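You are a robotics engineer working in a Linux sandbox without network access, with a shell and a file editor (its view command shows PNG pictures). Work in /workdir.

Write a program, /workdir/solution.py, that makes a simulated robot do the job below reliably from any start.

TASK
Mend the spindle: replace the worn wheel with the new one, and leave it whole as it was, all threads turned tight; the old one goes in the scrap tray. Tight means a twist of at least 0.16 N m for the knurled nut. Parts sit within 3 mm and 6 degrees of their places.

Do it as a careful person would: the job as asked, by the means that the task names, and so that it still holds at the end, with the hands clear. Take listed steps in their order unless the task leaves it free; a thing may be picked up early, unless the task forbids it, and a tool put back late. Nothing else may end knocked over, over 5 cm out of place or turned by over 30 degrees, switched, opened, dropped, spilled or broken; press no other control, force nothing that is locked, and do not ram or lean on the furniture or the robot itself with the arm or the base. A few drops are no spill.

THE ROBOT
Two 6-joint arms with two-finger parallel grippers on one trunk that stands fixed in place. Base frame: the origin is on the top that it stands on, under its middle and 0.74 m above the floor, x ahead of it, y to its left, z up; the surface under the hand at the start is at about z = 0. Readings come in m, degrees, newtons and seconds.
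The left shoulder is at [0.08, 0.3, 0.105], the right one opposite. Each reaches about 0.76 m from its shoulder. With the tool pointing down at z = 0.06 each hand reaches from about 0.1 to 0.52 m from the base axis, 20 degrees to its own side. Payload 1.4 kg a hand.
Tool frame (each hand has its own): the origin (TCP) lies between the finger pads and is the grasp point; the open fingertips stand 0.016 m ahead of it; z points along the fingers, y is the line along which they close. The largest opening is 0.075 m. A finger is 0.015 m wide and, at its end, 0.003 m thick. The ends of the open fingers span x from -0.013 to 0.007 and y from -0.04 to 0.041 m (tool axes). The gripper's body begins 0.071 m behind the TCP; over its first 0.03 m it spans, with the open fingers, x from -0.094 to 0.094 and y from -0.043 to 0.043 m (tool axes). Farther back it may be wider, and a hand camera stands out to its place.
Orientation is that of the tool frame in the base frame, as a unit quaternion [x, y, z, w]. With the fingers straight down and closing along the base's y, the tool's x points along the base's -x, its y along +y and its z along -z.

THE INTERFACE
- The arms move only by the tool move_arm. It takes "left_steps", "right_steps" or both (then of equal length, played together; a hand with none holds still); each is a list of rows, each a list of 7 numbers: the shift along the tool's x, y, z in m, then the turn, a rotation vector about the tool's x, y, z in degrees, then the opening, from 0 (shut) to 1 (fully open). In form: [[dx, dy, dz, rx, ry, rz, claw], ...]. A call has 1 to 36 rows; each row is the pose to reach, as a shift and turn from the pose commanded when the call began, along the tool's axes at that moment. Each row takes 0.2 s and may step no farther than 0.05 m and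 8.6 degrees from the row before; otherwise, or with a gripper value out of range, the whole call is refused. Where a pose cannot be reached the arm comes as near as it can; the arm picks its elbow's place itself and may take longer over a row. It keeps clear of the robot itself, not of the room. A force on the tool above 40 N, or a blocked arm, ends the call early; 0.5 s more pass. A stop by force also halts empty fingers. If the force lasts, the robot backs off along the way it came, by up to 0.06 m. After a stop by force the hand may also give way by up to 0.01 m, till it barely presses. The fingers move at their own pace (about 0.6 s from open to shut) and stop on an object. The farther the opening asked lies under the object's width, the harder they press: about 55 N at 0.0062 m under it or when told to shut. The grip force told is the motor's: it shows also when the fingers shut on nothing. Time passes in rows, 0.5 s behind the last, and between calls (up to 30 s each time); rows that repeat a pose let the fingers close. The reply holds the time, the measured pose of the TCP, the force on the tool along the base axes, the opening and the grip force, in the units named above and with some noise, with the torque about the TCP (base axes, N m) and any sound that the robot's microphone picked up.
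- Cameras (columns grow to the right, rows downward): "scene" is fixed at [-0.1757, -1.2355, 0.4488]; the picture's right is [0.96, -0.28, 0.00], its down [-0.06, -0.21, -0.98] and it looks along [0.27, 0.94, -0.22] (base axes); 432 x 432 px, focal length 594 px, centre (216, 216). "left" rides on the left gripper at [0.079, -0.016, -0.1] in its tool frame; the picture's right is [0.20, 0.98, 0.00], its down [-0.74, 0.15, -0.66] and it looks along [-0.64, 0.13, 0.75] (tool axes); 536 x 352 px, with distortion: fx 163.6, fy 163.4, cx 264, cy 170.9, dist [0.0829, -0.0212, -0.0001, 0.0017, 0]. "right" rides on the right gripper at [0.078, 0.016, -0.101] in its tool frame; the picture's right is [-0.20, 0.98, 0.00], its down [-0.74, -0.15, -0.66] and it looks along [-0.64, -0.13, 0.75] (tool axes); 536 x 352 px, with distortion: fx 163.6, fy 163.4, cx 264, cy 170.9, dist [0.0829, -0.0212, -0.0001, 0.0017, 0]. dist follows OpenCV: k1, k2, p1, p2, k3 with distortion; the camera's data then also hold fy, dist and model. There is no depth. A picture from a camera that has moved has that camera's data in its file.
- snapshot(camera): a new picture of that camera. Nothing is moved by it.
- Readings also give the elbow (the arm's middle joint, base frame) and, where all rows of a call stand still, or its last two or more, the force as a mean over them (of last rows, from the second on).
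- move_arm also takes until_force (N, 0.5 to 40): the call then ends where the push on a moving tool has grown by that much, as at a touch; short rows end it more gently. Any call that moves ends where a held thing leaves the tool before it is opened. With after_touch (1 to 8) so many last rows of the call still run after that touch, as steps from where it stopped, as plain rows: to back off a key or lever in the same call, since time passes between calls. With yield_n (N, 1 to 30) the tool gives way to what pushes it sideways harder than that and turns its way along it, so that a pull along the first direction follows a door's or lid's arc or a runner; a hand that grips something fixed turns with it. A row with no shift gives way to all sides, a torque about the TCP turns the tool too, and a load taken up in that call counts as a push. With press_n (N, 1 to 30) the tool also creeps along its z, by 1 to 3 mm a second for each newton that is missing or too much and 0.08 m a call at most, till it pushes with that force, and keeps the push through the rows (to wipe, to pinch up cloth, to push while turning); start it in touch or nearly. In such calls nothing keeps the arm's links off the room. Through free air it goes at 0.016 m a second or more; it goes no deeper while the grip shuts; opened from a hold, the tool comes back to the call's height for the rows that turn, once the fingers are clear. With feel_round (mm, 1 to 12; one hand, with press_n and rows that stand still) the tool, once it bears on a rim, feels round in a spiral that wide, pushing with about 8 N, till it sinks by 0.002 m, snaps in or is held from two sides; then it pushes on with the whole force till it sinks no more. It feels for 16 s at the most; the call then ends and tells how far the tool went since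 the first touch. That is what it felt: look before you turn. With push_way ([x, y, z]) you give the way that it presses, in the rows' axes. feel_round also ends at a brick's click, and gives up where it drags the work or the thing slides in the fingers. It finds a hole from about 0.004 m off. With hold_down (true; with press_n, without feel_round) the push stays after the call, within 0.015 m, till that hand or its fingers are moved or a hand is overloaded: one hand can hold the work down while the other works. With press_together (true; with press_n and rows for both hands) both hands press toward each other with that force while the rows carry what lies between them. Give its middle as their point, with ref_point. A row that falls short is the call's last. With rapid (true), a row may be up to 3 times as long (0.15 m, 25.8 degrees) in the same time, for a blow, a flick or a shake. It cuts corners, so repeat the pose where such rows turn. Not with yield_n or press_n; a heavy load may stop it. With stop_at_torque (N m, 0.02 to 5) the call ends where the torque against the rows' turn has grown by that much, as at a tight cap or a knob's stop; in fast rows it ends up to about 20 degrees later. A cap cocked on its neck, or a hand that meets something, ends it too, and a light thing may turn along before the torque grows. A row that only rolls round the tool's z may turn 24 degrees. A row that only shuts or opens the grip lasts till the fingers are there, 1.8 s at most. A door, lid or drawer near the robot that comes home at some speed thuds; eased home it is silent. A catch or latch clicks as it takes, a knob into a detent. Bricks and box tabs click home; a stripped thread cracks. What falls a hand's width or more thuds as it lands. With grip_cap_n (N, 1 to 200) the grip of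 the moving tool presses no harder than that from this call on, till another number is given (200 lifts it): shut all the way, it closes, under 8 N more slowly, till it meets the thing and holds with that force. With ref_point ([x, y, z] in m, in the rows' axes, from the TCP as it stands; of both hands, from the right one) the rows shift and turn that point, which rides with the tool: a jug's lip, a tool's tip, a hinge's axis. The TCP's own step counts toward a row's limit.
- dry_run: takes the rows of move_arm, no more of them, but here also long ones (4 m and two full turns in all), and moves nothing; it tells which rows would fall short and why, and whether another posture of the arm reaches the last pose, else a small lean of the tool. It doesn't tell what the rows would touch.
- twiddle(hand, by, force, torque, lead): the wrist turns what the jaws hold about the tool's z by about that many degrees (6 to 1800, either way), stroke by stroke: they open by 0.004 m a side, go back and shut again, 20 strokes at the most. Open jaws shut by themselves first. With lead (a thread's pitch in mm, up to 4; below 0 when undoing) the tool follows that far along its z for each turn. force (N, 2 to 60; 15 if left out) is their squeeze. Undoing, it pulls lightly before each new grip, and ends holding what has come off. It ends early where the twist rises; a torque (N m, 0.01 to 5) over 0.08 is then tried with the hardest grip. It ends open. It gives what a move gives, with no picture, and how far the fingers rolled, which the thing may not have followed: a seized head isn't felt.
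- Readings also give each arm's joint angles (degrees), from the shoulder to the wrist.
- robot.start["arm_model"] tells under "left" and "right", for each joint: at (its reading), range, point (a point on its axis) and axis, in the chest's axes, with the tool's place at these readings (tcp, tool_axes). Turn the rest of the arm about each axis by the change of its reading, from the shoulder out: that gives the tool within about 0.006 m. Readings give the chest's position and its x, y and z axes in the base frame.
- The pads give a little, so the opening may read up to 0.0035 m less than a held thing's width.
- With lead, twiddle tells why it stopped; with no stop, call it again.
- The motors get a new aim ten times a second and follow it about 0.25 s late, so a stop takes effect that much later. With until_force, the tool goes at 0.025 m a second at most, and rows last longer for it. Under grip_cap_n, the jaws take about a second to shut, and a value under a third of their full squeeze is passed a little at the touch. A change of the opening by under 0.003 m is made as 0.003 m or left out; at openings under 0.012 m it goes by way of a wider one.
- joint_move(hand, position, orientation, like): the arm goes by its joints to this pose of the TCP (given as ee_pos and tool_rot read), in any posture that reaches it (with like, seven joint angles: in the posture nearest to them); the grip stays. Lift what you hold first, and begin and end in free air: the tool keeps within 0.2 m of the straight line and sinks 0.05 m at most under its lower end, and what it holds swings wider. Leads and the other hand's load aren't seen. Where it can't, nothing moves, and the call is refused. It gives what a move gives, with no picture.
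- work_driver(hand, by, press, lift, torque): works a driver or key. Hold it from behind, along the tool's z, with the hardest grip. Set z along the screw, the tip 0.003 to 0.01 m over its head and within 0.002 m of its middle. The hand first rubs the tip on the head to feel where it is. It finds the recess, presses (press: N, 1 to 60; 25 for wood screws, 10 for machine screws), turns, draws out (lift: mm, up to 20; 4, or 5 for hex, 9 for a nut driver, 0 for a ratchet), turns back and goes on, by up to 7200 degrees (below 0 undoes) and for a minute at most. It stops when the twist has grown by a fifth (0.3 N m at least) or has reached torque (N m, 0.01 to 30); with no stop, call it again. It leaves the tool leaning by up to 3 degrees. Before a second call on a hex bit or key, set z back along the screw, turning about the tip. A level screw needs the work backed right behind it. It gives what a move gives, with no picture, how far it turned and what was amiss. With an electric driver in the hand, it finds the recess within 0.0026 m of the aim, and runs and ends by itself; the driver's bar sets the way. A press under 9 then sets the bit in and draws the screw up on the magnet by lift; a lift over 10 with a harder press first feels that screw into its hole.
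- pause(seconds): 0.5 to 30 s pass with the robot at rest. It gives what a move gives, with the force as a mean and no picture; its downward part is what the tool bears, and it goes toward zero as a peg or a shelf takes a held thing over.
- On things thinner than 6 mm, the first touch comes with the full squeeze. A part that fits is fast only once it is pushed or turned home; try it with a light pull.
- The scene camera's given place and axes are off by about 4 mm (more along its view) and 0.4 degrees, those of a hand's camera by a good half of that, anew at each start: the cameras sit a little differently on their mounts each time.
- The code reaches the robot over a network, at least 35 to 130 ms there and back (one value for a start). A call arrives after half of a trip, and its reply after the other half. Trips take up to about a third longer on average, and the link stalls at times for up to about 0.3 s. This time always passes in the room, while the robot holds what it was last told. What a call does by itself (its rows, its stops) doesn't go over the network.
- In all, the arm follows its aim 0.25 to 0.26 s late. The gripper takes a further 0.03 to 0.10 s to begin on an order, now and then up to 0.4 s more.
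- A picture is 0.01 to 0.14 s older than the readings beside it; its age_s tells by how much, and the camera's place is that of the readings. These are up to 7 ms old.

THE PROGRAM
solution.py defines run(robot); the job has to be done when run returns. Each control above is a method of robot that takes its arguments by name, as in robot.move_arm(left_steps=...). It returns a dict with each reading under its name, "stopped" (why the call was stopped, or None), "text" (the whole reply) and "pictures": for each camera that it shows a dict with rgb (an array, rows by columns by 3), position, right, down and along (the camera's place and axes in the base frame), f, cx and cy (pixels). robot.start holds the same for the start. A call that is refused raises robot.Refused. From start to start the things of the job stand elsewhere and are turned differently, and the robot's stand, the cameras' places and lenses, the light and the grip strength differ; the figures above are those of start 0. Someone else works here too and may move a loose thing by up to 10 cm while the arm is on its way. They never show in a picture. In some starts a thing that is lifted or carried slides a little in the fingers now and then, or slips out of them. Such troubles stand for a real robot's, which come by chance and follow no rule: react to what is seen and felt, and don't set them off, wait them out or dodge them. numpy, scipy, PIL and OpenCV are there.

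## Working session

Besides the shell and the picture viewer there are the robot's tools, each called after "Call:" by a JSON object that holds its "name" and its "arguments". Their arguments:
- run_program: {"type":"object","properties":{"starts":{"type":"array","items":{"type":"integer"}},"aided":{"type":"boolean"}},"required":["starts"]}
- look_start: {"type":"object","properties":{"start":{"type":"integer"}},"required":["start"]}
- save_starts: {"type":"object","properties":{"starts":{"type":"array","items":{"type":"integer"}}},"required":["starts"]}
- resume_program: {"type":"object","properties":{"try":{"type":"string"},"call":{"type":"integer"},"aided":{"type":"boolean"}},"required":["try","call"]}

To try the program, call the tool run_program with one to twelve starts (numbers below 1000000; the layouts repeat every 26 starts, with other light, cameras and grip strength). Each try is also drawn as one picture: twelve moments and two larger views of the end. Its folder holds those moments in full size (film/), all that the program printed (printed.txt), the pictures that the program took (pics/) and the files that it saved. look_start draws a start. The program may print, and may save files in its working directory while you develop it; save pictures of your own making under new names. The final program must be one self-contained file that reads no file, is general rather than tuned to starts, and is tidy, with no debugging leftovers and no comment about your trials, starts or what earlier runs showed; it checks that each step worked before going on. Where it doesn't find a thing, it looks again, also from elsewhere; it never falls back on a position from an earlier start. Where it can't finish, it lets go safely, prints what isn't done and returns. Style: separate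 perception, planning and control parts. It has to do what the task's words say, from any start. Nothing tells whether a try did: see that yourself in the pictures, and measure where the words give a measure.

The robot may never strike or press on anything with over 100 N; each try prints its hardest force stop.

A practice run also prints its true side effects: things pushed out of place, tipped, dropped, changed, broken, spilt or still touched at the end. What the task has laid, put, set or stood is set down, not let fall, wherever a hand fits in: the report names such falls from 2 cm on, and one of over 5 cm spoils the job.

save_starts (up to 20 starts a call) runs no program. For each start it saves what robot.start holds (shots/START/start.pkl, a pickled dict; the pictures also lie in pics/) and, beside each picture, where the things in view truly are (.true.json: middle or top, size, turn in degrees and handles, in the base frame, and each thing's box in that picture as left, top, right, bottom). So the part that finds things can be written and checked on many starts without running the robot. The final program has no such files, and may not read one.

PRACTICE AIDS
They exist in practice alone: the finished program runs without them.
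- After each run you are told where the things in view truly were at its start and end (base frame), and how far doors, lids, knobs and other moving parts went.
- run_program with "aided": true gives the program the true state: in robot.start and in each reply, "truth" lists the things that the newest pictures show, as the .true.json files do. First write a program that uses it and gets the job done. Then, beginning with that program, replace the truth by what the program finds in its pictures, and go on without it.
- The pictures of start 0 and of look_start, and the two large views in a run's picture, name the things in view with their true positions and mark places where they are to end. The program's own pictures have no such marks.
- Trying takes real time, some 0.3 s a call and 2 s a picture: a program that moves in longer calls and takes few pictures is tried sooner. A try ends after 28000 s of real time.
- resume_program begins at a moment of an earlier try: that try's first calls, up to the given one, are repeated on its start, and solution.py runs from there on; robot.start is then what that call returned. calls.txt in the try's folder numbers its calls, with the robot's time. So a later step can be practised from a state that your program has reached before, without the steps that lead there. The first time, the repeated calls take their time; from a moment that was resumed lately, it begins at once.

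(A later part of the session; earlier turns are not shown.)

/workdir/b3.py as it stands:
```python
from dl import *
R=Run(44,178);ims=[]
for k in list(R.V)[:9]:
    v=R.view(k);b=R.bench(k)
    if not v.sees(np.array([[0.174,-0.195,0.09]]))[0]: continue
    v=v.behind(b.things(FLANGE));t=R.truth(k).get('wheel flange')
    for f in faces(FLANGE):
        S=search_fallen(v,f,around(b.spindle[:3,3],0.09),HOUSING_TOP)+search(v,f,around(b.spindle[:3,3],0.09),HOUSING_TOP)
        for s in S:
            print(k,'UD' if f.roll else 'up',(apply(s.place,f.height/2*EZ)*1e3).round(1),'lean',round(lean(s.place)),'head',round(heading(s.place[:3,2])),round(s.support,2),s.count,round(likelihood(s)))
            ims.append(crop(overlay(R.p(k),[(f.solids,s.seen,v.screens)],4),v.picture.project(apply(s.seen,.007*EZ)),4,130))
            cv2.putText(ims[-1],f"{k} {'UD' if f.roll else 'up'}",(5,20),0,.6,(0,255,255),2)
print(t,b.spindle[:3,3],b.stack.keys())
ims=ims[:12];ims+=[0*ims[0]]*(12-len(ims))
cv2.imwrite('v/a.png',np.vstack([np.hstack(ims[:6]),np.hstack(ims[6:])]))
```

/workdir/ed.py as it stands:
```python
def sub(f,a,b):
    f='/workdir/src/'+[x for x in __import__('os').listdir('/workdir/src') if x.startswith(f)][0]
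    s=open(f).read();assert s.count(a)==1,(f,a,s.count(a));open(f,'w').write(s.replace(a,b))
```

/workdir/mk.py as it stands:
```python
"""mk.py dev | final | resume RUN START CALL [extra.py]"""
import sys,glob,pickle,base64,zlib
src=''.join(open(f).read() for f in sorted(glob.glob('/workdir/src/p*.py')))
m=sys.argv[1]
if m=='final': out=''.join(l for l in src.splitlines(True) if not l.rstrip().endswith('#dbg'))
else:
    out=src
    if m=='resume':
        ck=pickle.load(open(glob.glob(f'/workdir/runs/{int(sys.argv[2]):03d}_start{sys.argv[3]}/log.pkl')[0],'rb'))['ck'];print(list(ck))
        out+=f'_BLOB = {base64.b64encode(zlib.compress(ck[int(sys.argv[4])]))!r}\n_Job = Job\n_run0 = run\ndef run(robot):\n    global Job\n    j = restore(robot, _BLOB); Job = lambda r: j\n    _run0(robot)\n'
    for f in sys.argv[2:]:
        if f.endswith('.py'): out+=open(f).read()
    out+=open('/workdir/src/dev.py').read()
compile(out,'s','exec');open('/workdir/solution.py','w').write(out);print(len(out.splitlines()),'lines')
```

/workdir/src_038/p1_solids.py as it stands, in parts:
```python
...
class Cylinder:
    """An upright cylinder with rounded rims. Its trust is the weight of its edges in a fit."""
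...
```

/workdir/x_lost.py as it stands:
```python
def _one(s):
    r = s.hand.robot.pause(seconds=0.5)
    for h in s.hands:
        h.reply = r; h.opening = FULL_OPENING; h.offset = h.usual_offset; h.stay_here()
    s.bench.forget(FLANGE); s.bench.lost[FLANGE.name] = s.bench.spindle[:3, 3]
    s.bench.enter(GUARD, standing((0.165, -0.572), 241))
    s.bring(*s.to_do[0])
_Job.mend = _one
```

```bash
cd /workdir && cat src/p8_job.py
```

```text
class Job:
    """The steps of the repair."""

    STEPS = ((GUARD, "table"), (NUT, "table"), (FLANGE, "table"), (WORN_WHEEL, "tray"),
             (NEW_WHEEL, "spindle"), (FLANGE, "spindle"), (NUT, "spindle"), (GUARD, "spindle"))
    NUT_FREE = NUT.seat + THREAD_LENGTH
    TIGHT = 0.45

    def __init__(self, robot):
        self.bench = Bench()
        left, right = self.hands = [Hand(robot, side, self.bench) for side in ("left", "right")]
        left.other, right.other = right, left
        self.bench.arms = [left.arm, right.arm]
        self.lookout = Lookout(robot, self.hands, self.bench)
        self.hand = right
        self.to_do = list(self.STEPS)

    def mend(self):
        self.lookout.survey()
        while self.to_do:
            self.bring(*self.to_do[0])
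            del self.to_do[0]

    def bring(self, part, goal):
        for attempt in range(12):
            self.bench.setbacks = attempt
            try:
                checkpoint(self); note("STEP", part.name, goal)  #dbg
                if self.hand.part is None:
                    self.take(part, goal)
                if not self.hand.part.roll:
                    return {"table": self.park, "tray": self.scrap, "spindle": self.mount}[goal]()
                self.turn_over()
            except Trouble as trouble:
                print(f"Trouble: {trouble}.")
                note("TROUBLE", trouble)  #dbg
                self.back_off()
        place = None if part.name in self.bench.lost else self.bench.place_of(part)
        if goal != "tray" or place is None or not lies_in_tray(self.bench, place):
            raise Trouble(f"the {part.name} could not be brought to the {goal}")

    def back_off(self):
        """Bring the hand straight up out of the work."""
        hand = self.hand
        if hand.part is None and hand.opening == 0:
            hand.set_opening(hand.width + 0.012)
        lowest = hand.now[2, 3] - 0.02 if hand.part is None else hand.load[2, 3]
        lift = (CLEAR if self.bench.from_shaft(hand.now) < 0.05 else TRAY_HOVER) - lowest
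        if lift > 0.006:
            hand.move(raised(hand.now, lift), 0.04)

    def take(self, part, goal):
        """Take a part off the spindle or up from where it lies."""
        bench = self.bench
        for thing in (TRAY, part) if goal == "tray" else (part,):
            if thing.name in bench.lost:
                self.lookout.seek(bench.as_it_lies(thing))
        part = bench.as_it_lies(part)
        tool = self.reach(part, "rim" if part.roll else goal)
        hand, place = self.hand, bench.place_of(part)
        part = as_taken(part, place)
        if part is NUT and part.name in bench.stack:
            self.unscrew()
            hand.held = inverse(grasp_on(NUT, 0, NUT.tilts[0]))
        else:
            hand.settle(tool)
            hand.grip(part)
            hand.held = hand.holding(part, tool, place).held
        hand.part = part
        bench.forget(part)
        hand.move(raised(hand.now, place[2, 3] + rise_over(bench, part, place) - hand.load[2, 3]), 0.04)
        self.lookout.look(hand)
        note("  took", hand.side, hand.width, fmt(hand.held), tru(part.name))  #dbg

    def reach(self, part, goal):
        """Bring the open fingers round a part; gives the tool's pose for the grip."""
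        def shift():
            if part.name in self.bench.stack:
                self.lookout.look_at_spindle(hand)
                return np.zeros(3)
            try:
                return apply(self.lookout.look_at(hand, part) - place, as_taken(part, place).pad * EZ)
            except Trouble:
                hand.barred.append(hand.solve(tool))
                raise

        # The two hands don't place a part quite alike, so each new plan may be followed farther.
        for tolerance in (0.006, 0.012, 0.018):
            place, plan = self.bench.place_of(part), plan_grasp(self.hands, self.bench, part, goal)
            if plan is None:
                self.shove(part)
                continue
            hand, tool = plan
            rise = max(HOVER, min(CLEAR + 0.02 - tool[2, 3], rise_over(self.bench, part, place)))
            self.bring_in(hand, raised(tool, rise), as_taken(part, place).gap)
            moved = shift()
            if np.linalg.norm(moved) > tolerance or abs(self.bench.place_of(part)[:3, 2] @ place[:3, 2]) < 0.85:
                continue
            hand.settle(raised(pose(moved) @ tool, rise - 0.005), 0.002)
            if not hand.move(pose(moved) @ tool, until_force=GENTLE):
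                hand.barred.append(hand.solve(tool))
                break
            moved = shift()
            if np.linalg.norm(moved) < 0.012:
                return pose(moved) @ tool
            self.back_off()
        raise Trouble(f"the fingers did not get round the {part.name}")

    def bring_in(self, hand, tool, opening):
        self.hand = hand
        hand.other.rest()
        hand.set_opening(opening)
        hand.travel(tool)

    def shove(self, part):
        """With the fingertips, bring a part out of a corner or from its rim onto a face."""
        plan = plan_shove(self.hands, self.bench, part) if part.name in self.bench.loose else None
        if plan is None:
            self.bench.lost[part.name] = self.bench.place_of(part)[:3, 3]
            raise Trouble(f"no hand gets at the {part.name}")
        (hand, tool, way), top = plan, top_of(part, self.bench.place_of(part))
        self.bring_in(hand, raised(tool, TRAY_HOVER), SHUT)
        tool = pose(top_of(part, self.lookout.look_at(hand, part)) - top) @ tool
        note("SHOVE", hand.side, fmt(tool), way)  #dbg
        if apart(raised(tool, TRAY_HOVER), hand.now)[0] < 0.012:
            hand.drag(tool, way)
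            hand.move(raised(hand.now, TRAY_HOVER))
            self.lookout.miss(part, self.lookout.look(hand))
        if part.name in self.bench.lost:
            self.lookout.seek(part)

    def carry_to_free_spot(self, goal):
        """Carry the held part over a spot that the camera shows to be bare; gives its pose there, or None."""
        hand = self.hand
        for _ in range(3):
            spot = plan_landing(hand, hand.joints, goal)
            if spot is None:
                break
            hand.travel(raised(spot, HOVER) @ inverse(hand.held))
            taken = covered_table(self.lookout.look(hand), around(spot[:3, 3], hand.part.radius + 0.012))
            note("  park", fmt(spot), taken.sum())  #dbg
            if taken.sum() < 4:
                return spot
            self.bench.bare &= ~taken
        return None

    def park(self, goal="table"):
        spot = self.carry_to_free_spot(goal)
        if spot is None:
            raise Trouble(f"there is no free spot for the {self.hand.part.name}")
        self.set_down(spot, HOVER)

    def turn_over(self):
        """Stand the held part on its rim, and roll it on between loose fingers until it tips onto the right face."""
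        hand, part, spot = self.hand, self.hand.part, self.carry_to_free_spot("rim")
        if spot is None:
            return self.park()
        spot = raised(spot, max(0.0075, -part.roll * part.pad) - apply(spot, part.pad * EZ)[2])
        hand.drag(spot @ inverse(hand.held), 0.041 * part.roll * spot[:3, 2] * [1, 1, 0], grip_cap_n=1.5)
        hand.look(); note("ROLLED", hand.width, fmt(hand.now), hand.reply[hand.side + "_wrist_force"], tru(hand.part.name))  #dbg
        self.leave(turned_over(part), standing(apply(hand.now, PAD)), HOVER)

    def scrap(self):
        hand, bench = self.hand, self.bench
        for _ in range(3):
            if TRAY.name in bench.lost:
                self.lookout.seek(TRAY)
                hand.other.rest()
            tray = bench.place_of(TRAY)
            spot = plan_landing(hand, hand.joints, "tray")
            if spot is None:
                break
            hand.travel(raised(spot, TRAY_HOVER) @ inverse(hand.held))
            moved = (self.lookout.look_at(hand, TRAY) - tray)[:3, 3]
            if np.linalg.norm(moved) < 0.025:
                if not lies_in_tray(bench, self.set_down(pose(moved) @ spot, TRAY_HOVER)):
                    raise Trouble("the worn wheel is not in the tray")
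                return
        self.park("relay")
        raise Trouble("this hand does not get to the tray")

    def set_down(self, spot, rise):
        """Stand the held part on a spot; gives where it is seen afterwards."""
        hand = self.hand
        hand.touch_down(spot @ inverse(hand.held))
        return self.leave(hand.part, standing(hand.load[:3, 3], yaw_of(hand.load), spot[2, 3]), rise)

    def leave(self, part, place, rise):
        self.bench.enter(part, place)
        self.hand.let_go(self.hand.part)
        self.hand.move(raised(self.hand.now, rise))
        return self.lookout.look_at(self.hand, part)

    def mount(self):
        """Put the held part on its seat on the spindle."""
        hand, part = self.hand, self.hand.part
        seat = plan_landing(hand, hand.joints, "spindle")
        if seat is None or not self.thread_on(raised(seat, -part.seat)):
            self.back_off()
            self.park("table" if hand is nearest(self.hands, self.bench.spindle[:3, 3])[0] else "relay")
            raise Trouble(f"the {part.name} does not go on the spindle in this grip")
        self.bench.enter_on_spindle(part, hand.load[2, 3])
        if part is NUT:
            self.screw_down()
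        else:
            hand.let_go(part)
        hand.move(raised(hand.now, max(0.025, CLEAR + 0.015 - hand.now[2, 3])))
        if self.lookout.height_on_spindle(hand, part) > part.seat + 0.002:
            raise Trouble(f"the {part.name} is not down on its seat")
        self.bench.enter_on_spindle(part, part.seat)

    def thread_on(self, axis):
        """Lead the held part down over the shaft or the pins as far as it slides. False if it won't go."""
        def tool_at(height, aside=(0, 0), yaw=0.0):
            return axis @ standing(aside, yaw, height) @ inverse(self.hand.held)

        self.hand.travel(tool_at(CLEAR + 0.004))
        self.lookout.look_at_spindle(self.hand)
        for _ in range(3):
            self.line_up(tool_at)
            if self.slide_down(tool_at):
                return True
        return False

    def line_up(self, tool_at):
        """Bring the held part, by sight, to just over where it enters."""
        hand, entry = self.hand, self.hand.part.entry
        hand.move(tool_at(entry + 0.012), 0.04)
        for height in (0.008, 0.005, 0.004, 0.003, 0.003):
            self.lookout.look_at_spindle(hand)
            distance, angle = apart(tool_at(hand.load[2, 3]) @ hand.held, hand.load)
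            if height < 0.005 and distance < 0.0008 and angle < 1.2:
                return
            hand.creep(tool_at(entry + height))

    def slide_down(self, tool_at):
        """Lower the held part in short steps, and wiggle it where it sticks. False if it doesn't get down."""
        hand, part = self.hand, self.hand.part
        bottom = self.NUT_FREE if part is NUT else part.seat
        wiggles = [0.006, 0.0045, 0.003]
        for depth in (0.0, 0.004):
            hand.creep(tool_at(part.entry - depth))
        for _ in range(25):
            aim = max(hand.load[2, 3] - 0.009, bottom - 0.005)
            hand.move(tool_at(aim), 0.025)
            note("  in", round(aim, 4), fmt(inverse(self.bench.spindle) @ hand.load), hand.reply[hand.side + "_wrist_force"])  #dbg
            if aim > bottom - 0.002 and hand.load[2, 3] < aim + 0.005:
                continue
            self.lookout.look_at_spindle(hand)
            if hand.load[2, 3] < bottom + 0.0025:
                hand.move(tool_at(hand.load[2, 3] - 0.002), rest=0)
                return True
            if not wiggles:
                break
            size, height = wiggles.pop(), hand.load[2, 3] - 0.0045
            note("WIGGLE", size)  #dbg
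            hand.follow([hand.solve(tool_at(height, size * radial(angle), 700 * size * np.sin(np.radians(1.5 * angle))))
                         for angle in range(0, 721, 45)])
        return False

    def swing(self, yaw, height, step=7.5, **options):
        """Turn the hand about the shaft, as for a nut with its foot at that height. False if it stopped short."""
        hand = self.hand
        grasp = grasp_on(NUT, 0, NUT.tilts[0]) if hand.part is None else inverse(hand.held)
        turned = wrap(yaw - 180 - yaw_of(hand.now))
        yaws = np.linspace(yaw - turned, yaw, int(abs(turned) / step) + 2)[1:]
        path = [hand.solve(standing(self.bench.spindle[:3, 3], passed, height) @ grasp) for passed in yaws]
        return hand.follow(path, **options)

    def stroke_ends(self):
        yaws = stroke_yaws(self.hand, self.bench)
        if len(yaws) < 5:
            raise Trouble("there is no room to turn the nut")
        return yaws[0], yaws[-1], (yaws[-1] - yaws[0]) / 360 * PITCH

    def unscrew(self):
        """Undo the nut stroke by stroke, until it comes up at a light pull."""
        hand, (low, high, lead) = self.hand, self.stroke_ends()
        height, nearly_free = self.bench.stack[NUT.name][1], self.NUT_FREE - 0.0013
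        if height > nearly_free:
            # A nut that has fallen back on the thread's end may jam until it is turned in a little.
            self.swing(high, height, rest=1)
            hand.grip(NUT, 15)
        for stroke in range(int(2 * THREAD_LENGTH / lead)):
            self.swing(low, height, rest=1)
            if stroke % 4 == 0:
                height = self.lookout.height_on_spindle(hand, NUT)
            hand.grip(NUT)
            height = min(height + lead, self.NUT_FREE)
            self.swing(high, height)
            if height > nearly_free:
                before = hand.now[2, 3]
                self.swing(high, height + 0.008, rest=1)
                note("  pull", stroke, round(hand.now[2, 3] - before, 4))  #dbg
                if hand.now[2, 3] - before > 0.0025:
                    return
                self.swing(high, height)
            hand.let_go(NUT)
        raise Trouble("the nut did not come off")

    def screw_down(self):
        """Run the held nut down its thread and turn it tight."""
        hand, (low, high, lead) = self.hand, self.stroke_ends()
        height = self.NUT_FREE
        for stroke in range(int(2 * THREAD_LENGTH / lead)):
            press = 0.003 if height > self.NUT_FREE - 0.002 else 0.0
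            ran_free = self.swing(low, height - lead - press, stop_at_torque=0.2)
            note("  stroke", stroke, ran_free, round(height, 4), hand.width, hand.reply[hand.side + "_wrist_force"], hand.reply[hand.side + "_wrist_torque"])  #dbg
            hand.let_go(NUT)
            height = max(height - lead, NUT.seat)
            self.swing(high, height, rest=1)
            if stroke % 3 == 0 or not ran_free:
                height = self.lookout.height_on_spindle(hand, NUT)
            if stroke == 0 and height < NUT.seat + THREAD_LENGTH / 3:
                self.bench.enter_on_spindle(turned_over(NUT), height)
                raise Trouble("the thread does not take the nut this way up")
            if not ran_free and height < NUT.seat + 0.002 and self.tighten(height):
                return
            hand.grip(NUT, 15)
        raise Trouble("the nut did not get tight")

    def tighten(self, height):
        """Turn the nut on in small steps until it resists enough. False if it keeps turning."""
        hand = self.hand
        start = yaw_of(hand.now) + 180
        hand.grip(NUT)
        for turned in np.arange(1.5, 50, 1.5):
            self.swing(start - turned, height)
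            note("  tighten", turned, round(wrap(start - 180 - yaw_of(hand.now)), 1), hand.reply[hand.side + "_wrist_force"], hand.reply[hand.side + "_wrist_torque"])  #dbg
            if hand.twist > self.TIGHT:
                hand.let_go(NUT)
                return True
        return False

    def put_down_here(self):
        hand = self.hand
        if hand.part is not None:
            hand.move(raised(hand.now, -0.004 - hand.load[2, 3]), until_force=GENTLE / 2)
            hand.let_go(hand.part)

    def withdraw(self):
        """Put down what is still held and take the hands out of the way."""
        steps = [self.back_off, self.park, self.put_down_here] if self.hand.part is not None else []
        steps += [self.back_off] if self.bench.spindle is not None else []
        for step in steps + [self.hand.rest, self.hand.other.rest]:
            try:
                step()
            except Exception as trouble:
                print(f"While withdrawing: {trouble}.")


def run(robot):
    job = Job(robot)
    try:
        job.mend()
        print("The new wheel is on, the nut is tight, the guard is back and the worn wheel lies in the scrap tray.")
    except Exception as trouble:
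        print(f"Stopped: {trouble}.")
        print("Not done: " + ", ".join(f"{part.name} to the {goal}" for part, goal in job.to_do) + ".")
    job.withdraw()
```

```bash
cd /workdir && cat src/p6_hand.py src/p7_lookout.py
```

```text
# ======================================================================================
# Control
# ======================================================================================

# The push at which a move that may meet something is ended, in N.
GENTLE = 20


class Trouble(Exception):
    """A step did not work out."""


class NoWay(Trouble):
    """The arm does not get where it should go."""


class Hand:
    """One arm with its gripper and camera.

    The arm's base and joints are not quite where the robot tells. `told` is the arm in the robot's terms, as are
    `read` and `aim`; `arm`, `now` and all targets are true, as far as the camera has shown.
    `gripped` is the part between the fingers. Once it moves with the hand it is also `part`, in the pose `held`.
    """

    def __init__(self, robot, side, bench):
        self.robot, self.side, self.bench = robot, side, bench
        self.told = Arm(robot.start["arm_model"][side], robot.start["chest position"])
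        self.arm = copy(self.told)
        self.reply = robot.start
        self.aim = self.read
        self.offset = self.usual_offset = np.zeros(6)
        self.bearings, self.barred = [], []
        self.opening = FULL_OPENING
        self.mount = inverse(self.read) @ Picture(robot.start["pictures"][side]).given
        self.gripped = self.part = self.held = self.other = None

    @property
    def read(self):
        return pose(self.reply[self.side + "_ee_pos"],
                    Rotation.from_quat(self.reply[self.side + "_tool_rot"]).as_matrix())

    @property
    def width(self):
        return self.reply[self.side + "_width"]

    @property
    def twist(self):
        """The torque on the tool about the upright, in N m."""
        return self.reply[self.side + "_wrist_torque"][2]

    @property
    def joints(self):
        return self.told.joints(self.read) + self.offset

    @property
    def now(self):
        return self.arm.tool(self.joints)

    @property
    def load(self):
        """The pose of the held part."""
        return self.now @ self.held

    @property
    def outward(self):
        return np.sign(self.arm.base[1])

    @property
    def at_rest(self):
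        return self.arm.posture(45 * self.outward, 0.2, 0.23, 20)

    def holding(self, part, tool, place):
        """This hand as it would be after taking a part from its place with the tool in that pose."""
        twin = copy(self)
        twin.bench = self.bench.without(part)
        twin.part, twin.held = part, inverse(tool) @ place
        if is_round(part):
            twin.held = twin.held @ standing((0, 0), heading(twin.held[1]) - 90)
        return twin

    def solve(self, tool):
        joints = self.arm.joints(tool)
        if joints is None:
            raise NoWay(f"a pose is out of the {self.side} arm's reach")
        return joints

    def look(self):
        picture = Picture(self.robot.snapshot(camera=self.side)["pictures"][self.side])
        return hand_view(picture, self.now, self.mount, self.width)

    def recalibrate(self):
        """Place the arm's base and joints so that they agree with all its bearings on the spindle."""
        frame, offsets = calibrate(self.told, self.bearings)
        change = self.bench.spindle @ inverse(frame)
        self.arm.base = apply(change, self.told.base)
        self.offset = self.usual_offset = np.array([yaw_of(change), *offsets])

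    def anchor(self, seen):
        """Take over where the camera sees the spindle now; this holds until the arm travels."""
        readings, tool = self.told.joints(self.read), inverse(self.mount @ seen)
        self.bearings.append((readings, tool))
        self.recalibrate()
        self.offset = self.solve(self.bench.spindle @ tool) - readings

    def slack(self, joints):
        return -99.0 if joints is None else self.arm.slack(joints - self.offset)

    def limited(self, joints, slack):
        """Rows of joint angles, kept that far inside the joints' ranges."""
        return np.clip(joints, self.arm.low + self.offset + slack, self.arm.high + self.offset - slack)

    def tool_balls(self, opening=None, loaded=False):
        if not loaded or self.part is None:
            return gripper_balls(opening or max(self.opening, self.width), self.mount[:3, 3])
        balls, load = self.tool_balls(self.part.width), part_balls(self.part)
        return np.vstack([balls, np.column_stack([apply(self.held, load[:, :3]), load[:, 3]])])

    def clearance(self, joints, on_tool, skip=(), floor=0.0):
        """For rows of joint angles: the smallest gap between this arm and anything else, the other arm resting."""
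        tool, links = self.arm.balls(joints, on_tool)
        other = np.concatenate(self.other.arm.balls(self.other.at_rest, self.other.tool_balls()), axis=1)[0]
        balls = np.concatenate([tool, links[:, :9]], axis=1)
        points = balls[..., :3]
        gaps = np.min([self.bench.distance(points, skip), from_balls(points, other) - 0.02, points[..., 2] - floor], 0)
        # The arm's own shape is well known, so a gap to it counts fourfold.
        own = 4 * (from_balls(tool[..., :3], links[:, 5:]) - tool[..., 3] - 0.012)
        return np.minimum((gaps - balls[..., 3]).min(1), own.min(1))

    def send(self, aims, **options):
        """Move through poses in the robot's terms. False if it stopped short."""
        for first in range(0, len(aims), 36):
            ways = [inverse(self.aim) @ aim for aim in aims[first:first + 36]]
            rows = [[*way[:3, 3].tolist(), *turn_of(way).tolist(), float(self.opening / FULL_OPENING)] for way in ways]
            self.reply = self.robot.move_arm(**{self.side + "_steps": rows}, **options)
            self.aim = aims[first:first + 36][-1]
            distance, angle = apart(self.aim, self.read)
            if self.reply["stopped"] or "out of reach" in self.reply["text"] or distance > 0.03 or angle > 8:
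                note("STOP", self.side, self.reply["stopped"], round(distance, 4), round(angle, 1))  #dbg
                self.stay_here()
                return False
        return True

    def stay_here(self):
        """After a stop the commanded pose, from which all rows count, is not known exactly; command it anew."""
        self.aim = self.read
        with suppress(self.robot.Refused):
            self.reply = self.robot.joint_move(
                hand=self.side, position=self.reply[self.side + "_ee_pos"],
                orientation=self.reply[self.side + "_tool_rot"], like=self.reply[self.side + "_joint angles"])
            note("  resync", apart(self.aim, self.read), self.width)  #dbg

    def follow(self, path, rest=0, **options):
        """Move through true joint angles, then stand for `rest` rows. False if it stopped short."""
        aims = [self.aim]
        for aim in self.told.chain(self.limited(path, 0.7) - self.offset)[0]:
            aims += between(aims[-1], aim, 0.048, 8.4)
        arrived = self.send(aims[1:] + aims[-1:] * rest, **options)
        if self.gripped is not None and self.width < 0.6 * self.gripped.width:
            name, self.gripped, self.part = self.gripped.name, None, None
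            self.bench.lost[name] = self.now[:3, 3]
            raise Trouble(f"the {name} slipped out of the fingers")
        return arrived

    def move(self, target, speed=0.06, rest=1, **options):
        """Move straight to a pose."""
        return self.follow([self.solve(step) for step in between(self.now, target, speed * 0.2, 6)], rest, **options)

    def creep(self, target):
        """Make a short move, aiming beyond the pose by as much as the joints' friction holds back."""
        point = PAD if self.part is None else self.held[:3, 3]
        lag = apply(self.aim, point) - apply(self.read, point)
        self.move(pose(0.75 * np.clip(lag, -0.003, 0.003)) @ target, 0.02)

    def settle(self, target, tolerance=0.0008):
        for _ in range(3):
            if apart(target, self.now)[0] > tolerance:
                self.creep(target)

    def travel(self, target):
        """Go to a pose or to joint angles by a way that keeps clear of everything."""
        self.offset = self.usual_offset
        goal = self.solve(target) if np.ndim(target) == 2 else target
        for _ in range(3):
            if np.abs(goal - self.joints).max() < 1.5:
                return
            route = plan_route(self, self.joints, goal)
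            if route is None:
                raise NoWay(f"the {self.side} arm finds no free way")
            if self.follow(self.paced(np.concatenate([joint_steps(a, b, 0.5) for a, b in zip(route, route[1:])])), 1):
                return
        raise NoWay(f"the {self.side} arm was stopped on its way")

    def paced(self, path):
        """Thin a dense path out to one entry a row, easing in and out."""
        tools = self.arm.chain(path)[0]
        turns = Rotation.from_matrix(tools[:, :3, :3])
        steps = np.maximum(np.linalg.norm(np.diff(tools[:, :3, 3], axis=0), axis=1) / 0.03,
                           np.degrees((turns[:-1].inv() * turns[1:]).magnitude()) / 7)
        rows = np.concatenate([[0], np.cumsum(steps)])
        speeds = np.array([0.3, 0.7] + [1] * max(0, int(np.ceil(rows[-1])) - 2) + [0.7, 0.3])
        return path[np.minimum(np.searchsorted(rows, np.cumsum(speeds) / speeds.sum() * rows[-1]), len(path) - 1)]

    def rest(self):
        self.travel(self.at_rest)

    def set_opening(self, opening, **options):
        self.opening, self.gripped = opening, None
        self.send([self.aim], **options)

    def grip(self, part, force=200):
        """Shut the fingers on a part; open them again if they are not on it."""
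        self.set_opening(0.0, grip_cap_n=force)
        if not -0.004 < self.width - part.width < 0.002:
            note("grip width", self.width)  #dbg
            self.set_opening(max(part.gap, min(self.width + 0.006, FULL_OPENING)))
            self.bench.lost[part.name] = self.now[:3, 3]
            raise Trouble(f"the fingers missed the {part.name}")
        self.gripped = part

    def touch_down(self, target):
        """Lower the tool, from just over the pose `target`, until it or the held part bears on something."""
        self.move(raised(target, 0.008))
        for height in np.arange(0.004, -0.02, -0.003):
            if not self.follow([self.solve(raised(target, height))]):
                break
            if self.read[2, 3] - self.aim[2, 3] > 0.0045:
                note("  down", round(height, 3), fmt(self.load if self.part else self.now), self.reply[self.side + "_wrist_force"])  #dbg
                self.follow([self.solve(raised(target, height + 0.003))])
                return
        raise Trouble(f"the {self.side} hand felt nothing under it")

    def drag(self, start, way, **options):
        """Go down to a pose, or bear lightly on what lies over it, and move sideways by `way`."""
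        self.move(raised(start, 0.024))
        self.settle(raised(start, 0.024))
        self.move(start, 0.02)
        self.follow([self.solve(step) for step in between(start, pose(way) @ start, 0.003, 6)], 1, **options)

    def let_go(self, part):
        self.part = None
        self.set_opening(part.gap)


class Lookout:
    """Takes the pictures and keeps the bench up to date with them."""

    # Postures for looking round: the heading toward the other arm, the reach, the height and the tilt.
    POSTS = ((-45, 0.2, 0.23, 20), (0, 0.2, 0.23, 20), (30, 0.17, 0.205, 14), (75, 0.18, 0.24, 22),
             (55, 0.2, 0.3, 36))
    MORE_POSTS = ((-85, 0.18, 0.24, 22), (-25, 0.17, 0.205, 14), (60, 0.17, 0.205, 14), (110, 0.18, 0.24, 22))

    def __init__(self, robot, hands, bench):
        self.robot, self.hands, self.bench = robot, hands, bench
        # The pictures of the first look round, each with the joint readings.
        self.shots = {hand: [] for hand in hands}

    def tour(self, hand, posts):
        """Bring the hand to each of the postures that it can get to."""
        hand.other.rest()
        if hand.part is None:
            hand.opening = FULL_OPENING
        for azimuth, *posture in posts:
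            joints = hand.arm.posture(-azimuth * hand.outward, *posture)
            if hand.slack(joints) > -4:
                with suppress(NoWay):
                    hand.travel(joints)
                    yield hand

    def look_round(self):
        """Take pictures all round, and calibrate the cameras on them, until they show the spindle."""
        for hand in self.hands:
            hand.move(pose(hand.now[:3, 3] * [1, 1, 0] + [-0.02, 0, 0.22], tool_axes(hand.joints[0], 25)), 0.15)
        for posts in (self.POSTS, self.MORE_POSTS):
            for hand, shots in self.shots.items():
                shots += [(hand.look().picture, hand.told.joints(hand.read)) for _ in self.tour(hand, posts)]
                hand.mount = find_mount([picture for picture, _ in shots], hand.mount)
            self.bench.spindle = find_spindle(self.first_views(*self.hands))
            if self.bench.spindle is not None:
                return
        raise Trouble("the spindle was not found")

    def first_views(self, *hands):
        return [hand_view(picture, hand.arm.tool(readings + hand.offset), hand.mount, FULL_OPENING)
                for hand in hands for picture, readings in self.shots[hand]]

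    def calibrate_arms(self):
        """Place the spindle and the arms so that they agree with the first pictures."""
        for hand, shots in self.shots.items():
            tools = [find_bearing(view, hand.mount, self.bench.spindle) for view in self.first_views(hand)]
            hand.bearings = [(readings, tool) for (_, readings), tool in zip(shots, tools) if tool is not None]
        hands = [hand for hand in self.hands if hand.bearings]
        if not hands:
            raise Trouble("the spindle could not be made out")
        middle = np.mean([calibrate(hand.told, hand.bearings)[0] for hand in hands], axis=0)
        self.bench.spindle = standing(middle[:3, 3], yaw_of(middle))
        for hand in hands:
            hand.recalibrate()
            note("  arm", hand.side, len(hand.bearings), hand.arm.base, hand.offset.round(1))  #dbg

    def survey(self):
        """Find the things of the job, and calibrate the cameras and the arms on the way."""
        self.look_round()
        for _ in range(2):
            self.calibrate_arms()
        bench, views = self.bench, self.first_views(*self.hands)
        bench.leaflets = find_leaflets(views, bench.spindle)
        bench.bare = np.any([bare_table(view) for view in views], axis=0)
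        note("spindle", fmt(bench.spindle), tru("guard"), "leaflets", [fmt(l) for l in bench.leaflets], tru("leaflet"))  #dbg
        views.append(self.scene_view())
        for thing in (TRAY, NEW_WHEEL):
            if not self.find(thing, views):
                self.seek(thing)
            # The table under a loose thing is free as soon as that is elsewhere.
            bench.bare |= around(bench.place_of(thing)[:3, 3], 1.6 * thing.mark.radius)

    def scene_view(self):
        picture = Picture(self.robot.snapshot(camera="scene")["pictures"]["scene"])
        return View(picture, picture.given)

    def find(self, thing, views, region=None, known=()):
        """Enter where the views show a loose thing, given the sightings `known`. False if they don't show it."""
        def sightings(method, things):
            return [sighting for view, face, (floor, cells) in product(views, things, floors)
                    for sighting in method(view, face, cells, floor)
                    if abs(floor - floor_at(bench, sighting.place)) < 0.015]

        bench = self.bench
        region = around(bench.spindle[:3, 3], WORK_RADIUS) if region is None else region
        floors = ((0.0, region), (HOUSING_TOP, region & around(bench.spindle[:3, 3], 0.09)))
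        views = [view.behind(bench.things(thing)) for view in views]
        found = [*known, *sightings(search, faces(thing))]
        if thing is not TRAY and all(sighting.support < CERTAIN for sighting in found):
            found += sightings(search_fallen, [thing])
        if found:
            bench.enter(*likeliest(found, thing)[:2])
        note("  find", thing.name, [(fmt(s.place), round(s.support, 2), s.count, "UD" * getattr(s.thing, "roll", 0)) for s in sorted(found, key=likelihood)[::-1][:2]], tru(thing.name))  #dbg
        return bool(found)

    def seek(self, thing):
        """Look for a thing: on the spindle if a hand is there, near where it was lost, and then all round."""
        bench = self.bench
        point = bench.lost.get(thing.name, bench.spindle[:3, 3])
        hands = nearest(self.hands, point)
        for hand in hands:
            if thing is not TRAY and bench.from_shaft(hand.now) < 0.05:
                with suppress(Trouble):
                    self.height_on_spindle(hand, thing)
                    return
        rounds = [(hand, self.posts_near(hand, point)) for hand in hands if hand.arm.distance_to(point) < 0.5]
        for hand, posts in rounds + [(hand, sorted(self.POSTS + self.MORE_POSTS)) for hand in hands]:
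            for _ in self.tour(hand, posts):
                if self.find(thing, [self.look(hand)], around(point, 0.25) | around(bench.spindle[:3, 3], WORK_RADIUS)):
                    return
        if not self.find(thing, [self.scene_view()]):
            raise Trouble(f"the {thing.name} was not found")

    @staticmethod
    def posts_near(hand, point):
        azimuth = -hand.outward * hand.arm.heading_to(point)
        reaches = np.clip(hand.arm.distance_to(point) - np.array([0.05, 0.12, 0.12]), 0.16, 0.35)
        return [(azimuth + aside, reach, 0.195, np.interp(reach, (0.16, 0.35), (13, 27)))
                for aside, reach in zip((0, -20, 20), reaches)]

    def miss(self, thing, view):
        """A loose thing is not where it was. One that isn't round needs a look of its own, even if it shows."""
        bench = self.bench
        if not self.find(thing, [view], around(bench.place_of(thing)[:3, 3], 0.16)) or not is_round(thing):
            bench.lost[thing.name] = bench.place_of(thing)[:3, 3]

    def look(self, hand):
        """Take a picture; note how the held part sits, and which loose things have been moved."""
        view = hand.look()
        if hand.part is not None:
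            held = find_in_hand(view, hand.part, hand.mount, hand.held)
            if held is not None:
                if apart(held, hand.held)[0] > 0.0025 or apart(held, hand.held)[1] > 3: note("SLID", fmt(hand.held), "->", fmt(held))  #dbg
                hand.held = held
            view = view.behind([(hand.part.solids, hand.load)])
        for thing, place in list(self.bench.loose.values()):
            if is_gone(view.behind(self.bench.things(thing)), thing, place):
                self.miss(thing, view)
        return view

    def look_at_spindle(self, hand, without=None):
        """Take a picture and correct the hand's pose by where the spindle shows."""
        stack = [(part, height) for part, height in self.bench.stack.values() if part is not without]
        for _ in range(2):
            view = self.look(hand)
            hidden = view.behind([(without.solids, self.bench.place_of(without))] if without else [])
            seen = find_spindle_again(hidden, self.bench.spindle, stack, hand.now)
            if seen is not None:
                was = hand.now  #dbg
                hand.anchor(seen)
                note("  fix", ((hand.now - was)[:3, 3] * 1e3).round(1), turn_of(hand.now @ inverse(was)).round(1), *(("load", fmt(inverse(self.bench.spindle) @ hand.load), "held", fmt(hand.held), tru(hand.part.name)) if hand.part else ()))  #dbg
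                return View(view.picture, hand.now @ hand.mount, view.screens)
        raise Trouble("the spindle could not be made out")

    def look_at(self, hand, thing):
        """The place of a loose thing that should be near the hand."""
        bench, place = self.bench, self.bench.place_of(thing)
        view = self.look(hand)
        guess = standing(place[:3, 3], yaw_of(place), floor_at(bench, place) if thing is not TRAY else 0.0)
        if thing is GUARD and (lean(place) > 3 or place[2, 3] > 0.02):
            sightings = [sight_fallen(view.behind(bench.things(thing)), thing, place, guess[2, 3])]
        else:
            sightings = [sight(view.behind(bench.things(thing)), face, guess, 0.006) for face in faces(thing)]
        best = likeliest(sightings, thing)
        note("  look at", thing.name, fmt(best.place), [(round(s.support, 2), s.count) for s in sightings], tru(thing.name))  #dbg
        as_expected = apart(best.place, guess)[0] < max(0.006, 0.22 * thing.mark.radius)
        if convincing(best, FAIR if thing is GUARD else CERTAIN) and is_tipped(best.place) == is_tipped(place):
            bench.enter(best.thing, best.place)
        elif thing is not GUARD and convincing(best, WEAK if as_expected else FAIR):
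            self.find(thing, [view], around(place[:3, 3], 0.05), [best])
        else:
            self.miss(thing, view)
        if thing.name in bench.lost or bench.as_it_lies(thing) is not thing:
            raise Trouble(f"the {thing.name} does not lie as it did")
        return bench.place_of(thing)

    def height_on_spindle(self, hand, part):
        """How high the foot of a part that should be on the spindle is."""
        bench = self.bench
        if part.name not in bench.stack:
            bench.enter_on_spindle(part, part.seat)
        with suppress(Trouble):
            view = self.look_at_spindle(hand, without=part)
            for heights in ([bench.stack[part.name][1]], np.arange(part.seat, part.entry + 0.005, 0.005)):
                place = find_on_spindle(view, part, bench.spindle, heights)
                if place is not None:
                    bench.enter_on_spindle(part, max(place[2, 3], part.seat))
                    return bench.stack[part.name][1]
        bench.forget(part)
        bench.lost[part.name] = bench.spindle[:3, 3]
        raise Trouble(f"the {part.name} is not on the spindle")
```

```bash
cd /workdir && export OMP_NUM_THREADS=1 && python3 mk.py dev && python3 b3.py | grep -v UD; cat > /tmp/e.py <<'E'
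import sys; sys.path.insert(0,'/workdir')
from ed import sub
sub('p2', '''Cylinder("mirror", 0.019, 0.0, 0.0001, trust=0.5),
     Cylinder("dark", 0.006, -0.0001, 0.0, trust=0.7)],''', '''Cylinder("mirror", 0.019, 0.0, 0.0001, trust=0.5)],''')
E
python3 /tmp/e.py; python3 mk.py dev; python3 b3.py | grep -v UD
```

```text
2195 lines
5 up [ 170.2 -197.6   82.8] lean 101 head 28 0.74 65 24
6 up [ 170.4 -197.7   82.9] lean 101 head 28 0.77 68 27
9 up [ 171.1 -196.5   82.2] lean 99 head 30 0.76 53 21
12 up [ 170.3 -197.8   82.9] lean 102 head 28 0.81 70 30
14 up [ 171.7 -197.4   82.1] lean 99 head 29 0.76 53 22
{'name': 'wheel flange', 'centre': [0.174, -0.195, 0.082], 'size': [0.038, 0.038, 0.014], 'yaw': -83.0, 'tilt': 101, 'foot_top_z': [0.056, 0.108]} [ 0.1973 -0.1729  0.    ] dict_keys(['worn wheel'])
2194 lines
5 up [ 170.1 -197.7   82.9] lean 101 head 28 0.79 58 24
6 up [ 170.3 -197.7   83. ] lean 101 head 28 0.83 60 27
9 up [ 170.2 -197.6   83. ] lean 102 head 28 0.74 51 19
11 up [ 170.3 -197.6   83.2] lean 101 head 28 0.74 51 19
12 up [ 170.2 -197.8   83. ] lean 101 head 28 0.86 61 30
14 up [ 170.8 -198.4   82.9] lean 101 head 27 0.8 53 22
{'name': 'wheel flange', 'centre': [0.174, -0.195, 0.082], 'size': [0.038, 0.038, 0.014], 'yaw': -83.0, 'tilt': 101, 'foot_top_z': [0.056, 0.108]} [ 0.1973 -0.1729  0.    ] dict_keys(['worn wheel'])
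```

```bash
cd /workdir && cat src/p4_find.py
```

```text
def mesh(*ranges):
    return np.stack(np.meshgrid(*ranges, indexing="ij"), axis=-1)


CELL = 0.01
TABLE = mesh(np.arange(-0.1, 0.6, CELL), np.arange(-0.75, 0.75, CELL), [0.0])[:, :, 0]

# A thing with its pose on the table and in the camera's frame, and how well its outline was met.
Sighting = namedtuple("Sighting", "thing place seen support count")
WEAK, FAIR, CERTAIN = 0.45, 0.58, 0.74


class View:
    """A picture with the camera's pose and the screens, (solids, pose to the camera), that hide parts of it."""

    def __init__(self, picture, camera, screens=()):
        self.picture, self.camera, self.screens = picture, camera, list(screens)

    def behind(self, things):
        """This view with further screens, given as (solids, place)."""
        return View(self.picture, self.camera,
                    self.screens + [(solids, inverse(self.camera) @ place) for solids, place in things])

    def pixels(self, points):
        return self.picture.project(apply(inverse(self.camera), points))

    def share(self, colour, points):
        pixels = np.rint(self.pixels(points)).astype(int)
        column, row = np.moveaxis(np.clip(pixels, 0, self.picture.size - 1), -1, 0)
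        return self.picture.share(colour)[row, column] * self.picture.shows(pixels)

    def shift_to_height(self, point, height):
        """How a point that was placed by a thing's size should move along its ray, given its known height.

        The size counts more if the thing is near or the ray is flat.
        """
        ray = point - self.camera[:3, 3]
        by_size = 0.1 * np.linalg.norm(ray) * ray
        return by_size * by_size[2] * (height - point[2]) / (by_size[2] ** 2 + 0.0025 ** 2)

    def sees(self, points):
        """Which points are in the picture and behind no screen."""
        local = apply(inverse(self.camera), points).reshape(-1, 3)
        open_to_view = self.picture.shows(self.picture.project(local), 1)
        for solids, seen in self.screens:
            eye, rays = inverse(seen)[:3, 3], unit(local) @ seen[:3, :3]
            for solid in solids:
                open_to_view &= solid.hit(eye, rays) > np.linalg.norm(local, axis=1)
        return open_to_view.reshape(points.shape[:-1])


def hand_view(picture, tool, mount, opening):
    return View(picture, tool @ mount, [(gripper_solids(opening), inverse(mount))])


def patches(view, mark, floor, region):
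    """The spots in the region where the view shows the mark's colour in about the mark's size, best first."""
    spots = (TABLE[region][:, None] + mesh([0, CELL / 2], [0, CELL / 2], [floor + mark.height]).reshape(-1, 3))
    spots = spots.reshape(-1, 3)
    ring = mark.radius * radial(np.arange(0, 360, 45))
    inner = view.share(mark.colour, spots[:, None] + 0.7 * ring).mean(1)
    spots, inner = spots[inner > 0.3], inner[inner > 0.3]
    score = inner - 0.7 * view.share(mark.colour, spots[:, None] + 1.6 * ring).mean(1)
    if mark.colour == "steel":
        # Steel hardly stands out from the housing or the paper, but the bore in it does.
        bore = view.share("dark", spots[:, None] + 0.004 * unit(ring)).mean(1)
        score += inner * (bore - 2 * view.share("dark", spots[:, None] + 0.7 * ring).mean(1))
    score *= view.sees(spots)
    found = []
    while len(found) < 3 and len(spots) and score.max() > 0.25:
        found.append(spots[score.argmax()])
        score[np.linalg.norm(spots - found[-1], axis=1) < 1.8 * mark.radius] = 0
    return found


def sight(view, thing, guess, shift, tilt=1.0):
    """Fit an upright thing whose place is known to about `shift`."""
    pivot, seen = thing.mark.height * EZ, inverse(view.camera) @ guess
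    for scale in (1.0, 0.4):
        doubt = [scale * shift] * 3 + [tilt, tilt, 0.01 if is_round(thing) else scale * 10]
        seen, support, count = fit_model(view.picture, thing.solids, seen, doubt, pivot, view.screens)
        if not 0.2 < support < 0.8:
            break
    mark = apply(view.camera @ seen, pivot)
    mark += view.shift_to_height(mark, guess[2, 3] + pivot[2])
    return Sighting(thing, standing(mark, yaw_of(view.camera @ seen), mark[2] - pivot[2]), seen, support, count)


def search(view, thing, region, floor=0.0, tilt=1.0):
    """All sightings of an upright thing in a region of the table, best first."""
    found = []
    for spot in patches(view, thing.mark, floor, region):
        shift = 0.003 + 0.12 * thing.mark.radius + 0.006 * tilt * np.linalg.norm(spot - view.camera[:3, 3])
        tries = [sight(view, thing, standing(spot, yaw, floor), shift, tilt) for yaw in thing.mark.yaws]
        found.append(max(tries, key=merit))
        if merit(found[-1]) > 90:
            break
    return sorted(filter(convincing, found), key=merit, reverse=True)


def sight_fallen(view, part, guess, floor):
    """Fit a part that has fallen on the floor and may be tipped in any way."""
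    middle = part.height / 2 * EZ
    fit = Fit(inverse(view.camera) @ guess, 1.0, 0)
    for shift, angle in ((max(0.005, 0.15 * part.radius), 12.0), (0.002, 8.0)):
        if fit.support > 0.3:
            doubt = [shift] * 3 + [angle, angle, 0.01 if is_round(part) else angle]
            fit = fit_model(view.picture, part.solids, fit.seen, doubt, middle, view.screens)
    place = view.camera @ fit.seen
    if is_round(part):
        place = pose(view.shift_to_height(apply(place, middle), floor + half_height(part, place))) @ place
    return Sighting(part, place, *fit)


def search_fallen(view, part, region, floor):
    """The sightings of a part that lies tipped in a region of the table."""
    def best_from(guesses):
        return max((sight_fallen(view, part, guess, floor) for guess in guesses), key=likelihood)

    size, found = part.solids[0].radius, []
    for spot in patches(view, part.mark._replace(radius=0.7 * size, height=size), floor, region):
        rough = best_from(pose(spot, turn(way * EZ) @ turn(-angle * EY)) @ pose(-part.mark.height / 2 * EZ)
                          for way, angle in product(range(0, 360, 40), (40, 85)))
        if rough.support > 0.35:
            found.append(best_from(rough.place @ standing((0, 0), yaw) for yaw in part.mark.yaws))
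    # Many a corner looks like a piece of a round rim, so the middle of a round part has to show too.
    return [sighting for sighting in found if convincing(sighting, CERTAIN)
            and (not is_round(part) or view.sees(apply(sighting.place, part.height * EZ)))]


def convincing(sighting, least=FAIR):
    return sighting.support > least and sighting.count >= (20 if is_round(sighting.thing) else 60)


def merit(sighting):
    return sighting.support ** 2 * sighting.count


def likelihood(sighting):
    """The merit, given that a part mostly lies flat, else stands on its rim, and only seldom leans on something."""
    return merit(sighting) * np.interp(lean(sighting.place), (0, 20, 75, 90, 105), (1, 0.6, 0.6, 0.85, 0.6))


def likeliest(sightings, thing):
    """The best of the sightings. From above both faces look alike, so the other face has to fit far better."""
    return max(sightings, key=lambda sighting: likelihood(sighting) * (3 if sighting.thing is thing else 1))


def around(point, radius):
    return np.linalg.norm(TABLE[..., :2] - point[:2], axis=-1) < radius


def bare_table(view):
    """The cells where the view shows the table top itself."""
    near = np.linalg.norm(TABLE - view.camera[:3, 3], axis=-1) < 2.6 * view.camera[2, 3]
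    return near & (view.share("table", TABLE) > 0.5)


def covered_table(view, region):
    """The cells of a region where the view shows something other than the table top."""
    return region & binary_erosion(view.sees(TABLE), np.ones((3, 3))) & (view.share("table", TABLE) < 0.2)


def is_gone(view, thing, place):
    """Whether the view shows the table where most of the thing's mark should be."""
    ring = apply(place, 0.7 * thing.mark.radius * radial(np.arange(0, 360, 30)) + thing.mark.height * EZ)
    near = np.linalg.norm(ring[0] - view.camera[:3, 3]) < 0.4
    return near and np.mean(view.sees(ring) * view.share("table", ring)) > (0.25 if thing is TRAY else 0.7)


def find_leaflet(views, x, y):
    """The place of a leaflet that stands about there, by the borders of its sheet; or None."""
    foot = np.outer(np.linspace(-0.95, 0.95, 16), LEAFLET_HALF * EY)
    side = np.outer(np.linspace(0.05, 0.95, 8), LEAFLET_TOP) + LEAFLET_HALF * EY
    border = np.vstack([foot, side, side * [1, -1, 1]])
    inward = np.repeat([unit(LEAFLET_TOP), -EY, EY], [16, 8, 8], axis=0)
    best, reach = np.array([x, y, 0.0]), np.array([0.18, 0.24, 28.0])
    for gap, counts in ((0.014, (29, 21, 17)), (0.008, (11, 11, 11)), (0.004, (11, 11, 11))):
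        tries = best + reach * mesh(*(np.linspace(-1, 1, count) for count in counts)).reshape(-1, 3)
        inner, outer = (np.einsum("nij,kj->nki", turn(np.outer(tries[:, 2], EZ)), border + sign * gap * inward)
                        + tries[:, None] * [1, 1, 0] for sign in (1, -1))
        met = np.max([view.share("paper", inner) * view.share("table", outer) for view in views], axis=0)
        best, reach = tries[met.sum(1).argmax()], np.array([1.5, 3, 400]) * gap
    return standing(best, best[2]) if met.sum(1).max() > 11 else None


def find_leaflets(views, spindle):
    """The leaflet behind the spindle and those of the work places beside it."""
    x, y = spindle[0, 3] + 0.2, spindle[1, 3]
    middle = find_leaflet(views, x, y)
    y = y if middle is None else middle[1, 3]
    beside = [find_leaflet(views, x, y + side * 3.1 * LEAFLET_HALF) for side in (-1, 1)]
    return [place for place in [middle] + beside if place is not None]


def find_mount(pictures, given):
    """A hand camera's pose on the tool, by the outline of the open fingers."""
    starts, ends, sides = (np.repeat(np.array(column, float), 16, axis=0) for column in zip(*FINGER_EDGES))
    points = (starts + np.tile(np.linspace(0, 1, 16), len(FINGER_EDGES))[:, None] * (ends - starts)) / 1000
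    edges = Outline(points, unit(ends - starts), np.outer(sides, EY), np.full(len(sides), "dark"), np.ones(len(sides)))
    fits = [fit_outline(picture, lambda seen: edges, inverse(given), [0.003] * 3 + [0.25] * 3, given[:3, 3])
            for picture in pictures]
    changes = [inverse(fit.seen @ given) for fit in fits if fit.support > 0.4] or [pose()]
    return given @ pose(np.median(changes, axis=0)[:3, 3], turn(np.median(list(map(turn_of, changes)), axis=0)))


def find_spindle(views):
    """The rough place of the whole spindle, or None."""
    for view in sorted(views, key=lambda view: -view.picture.share(SPINDLE.mark.colour).sum()):
        for sighting in search(view, SPINDLE, around(np.zeros(2), 0.6), tilt=3):
            if sighting.support > 0.66 and sighting.count > 100:
                return standing(apply(view.camera @ sighting.seen, SPINDLE.mark.height * EZ), yaw_of(sighting.place))
    return None


def find_bearing(view, mount, spindle):
    """The tool's pose in the frame of the whole spindle, or None if the view does not show enough of that."""
    sighting = sight(view, SPINDLE, spindle, 0.01, tilt=3)
    return inverse(mount @ sighting.seen) if sighting.support > 0.62 and sighting.count > 80 else None


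def find_spindle_again(view, spindle, stack, tool):
    """The spindle's pose in the camera's frame, or None."""
    def fit_within(shift, angle):
        return fit_model(view.picture, spindle_solids(stack), inverse(view.camera) @ spindle, [shift] * 3 + [angle] * 3,
                         apply(inverse(spindle), tool[:3, 3]), view.screens)

    best = fit_within(0.003, 1.2)
    if best.support < 0.5:
        best = max(best, fit_within(0.009, 3.0), key=merit)
    note("    spindle", round(best.support, 2), best.count)  #dbg
    # Inside the guard the nut and the flange mirror its colour, so much of the outline may stay unmet.
    return best.seen if best.support > 0.36 and best.count > 45 else None


def find_in_hand(view, part, mount, held):
    """The pose in the tool's frame of a part that may have slid or swung in the fingers, or None."""
    def fit_from(start, shift, angle):
        doubt = [shift] * 3 + [angle] * 3 if part is GUARD else [shift, shift / 3, shift, angle / 3, angle, 0.01]
        return fit_model(view.picture, part.solids, start, doubt, pivot, view.screens)

    guess, pivot, axis = inverse(mount) @ held, apply(inverse(held), PAD), held[1, :3]
    # The tilt of a small part hardly shows, so it is kept unless the part has clearly swung.
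    give, lead = (1.0, 1.1) if part.radius > 0.02 else (0.1, 1.8)
    best = fit_from(guess, 0.001, give)
    kept = best  #dbg
    distance, angle = apart(guess, best.seen)
    if best.support < 0.75 or distance > 0.002:
        slid = fit_from(fit_from(guess, 0.005, give).seen, 0.002, give)
        best = slid if merit(slid) > 1.1 * merit(best) else best
    if best.support < 0.66 or angle > 2:
        starts = [guess @ motion(0, swing * axis, pivot) for swing in (0, -12, 12, -24, 24)]
        swung = max((fit_from(fit_from(start, 0.005, 5.0).seen, 0.002, 3.0) for start in starts), key=merit)
        best = swung if merit(swung) > lead * merit(best) else best
    note("    in hand", [(round(f.support, 2), f.count) for f in (kept, best)[:1 + (best is not kept)]])  #dbg
    return mount @ best.seen if best.support > 0.5 else None


def find_on_spindle(view, part, spindle, heights):
    """The pose in the spindle's frame of a part that sits on it at about one of the heights, or None."""
    view = view.behind([(HOUSING[3:5], spindle)])
    fits = [fit_model(view.picture, part.solids, inverse(view.camera) @ raised(spindle, height),
                      [0.0003, 0.0003, 0.003, 1.0, 1.0, 2.0], screens=view.screens) for height in heights]
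    best = max(fits, key=merit)
    place = inverse(spindle) @ view.camera @ best.seen
    note("    on spindle", part.name, round(best.support, 2), best.count, fmt(place), tru(part.name))  #dbg
    return place if best.support > 0.4 and np.linalg.norm(place[:2, 3]) < 0.003 else None
```

```bash
cd /workdir && python3 mk.py resume 43 178 156 x_lost.py; sed -n 218,224p runs/042_start178/calls.txt | cut -c1-200
```

```text
[24, 46, 156, 178, 200, 237, 265, 389]
2209 lines
218 431.3 s snapshot
219 438.4 s move_arm
220 438.4 s snapshot
221 448.0 s move_arm
```

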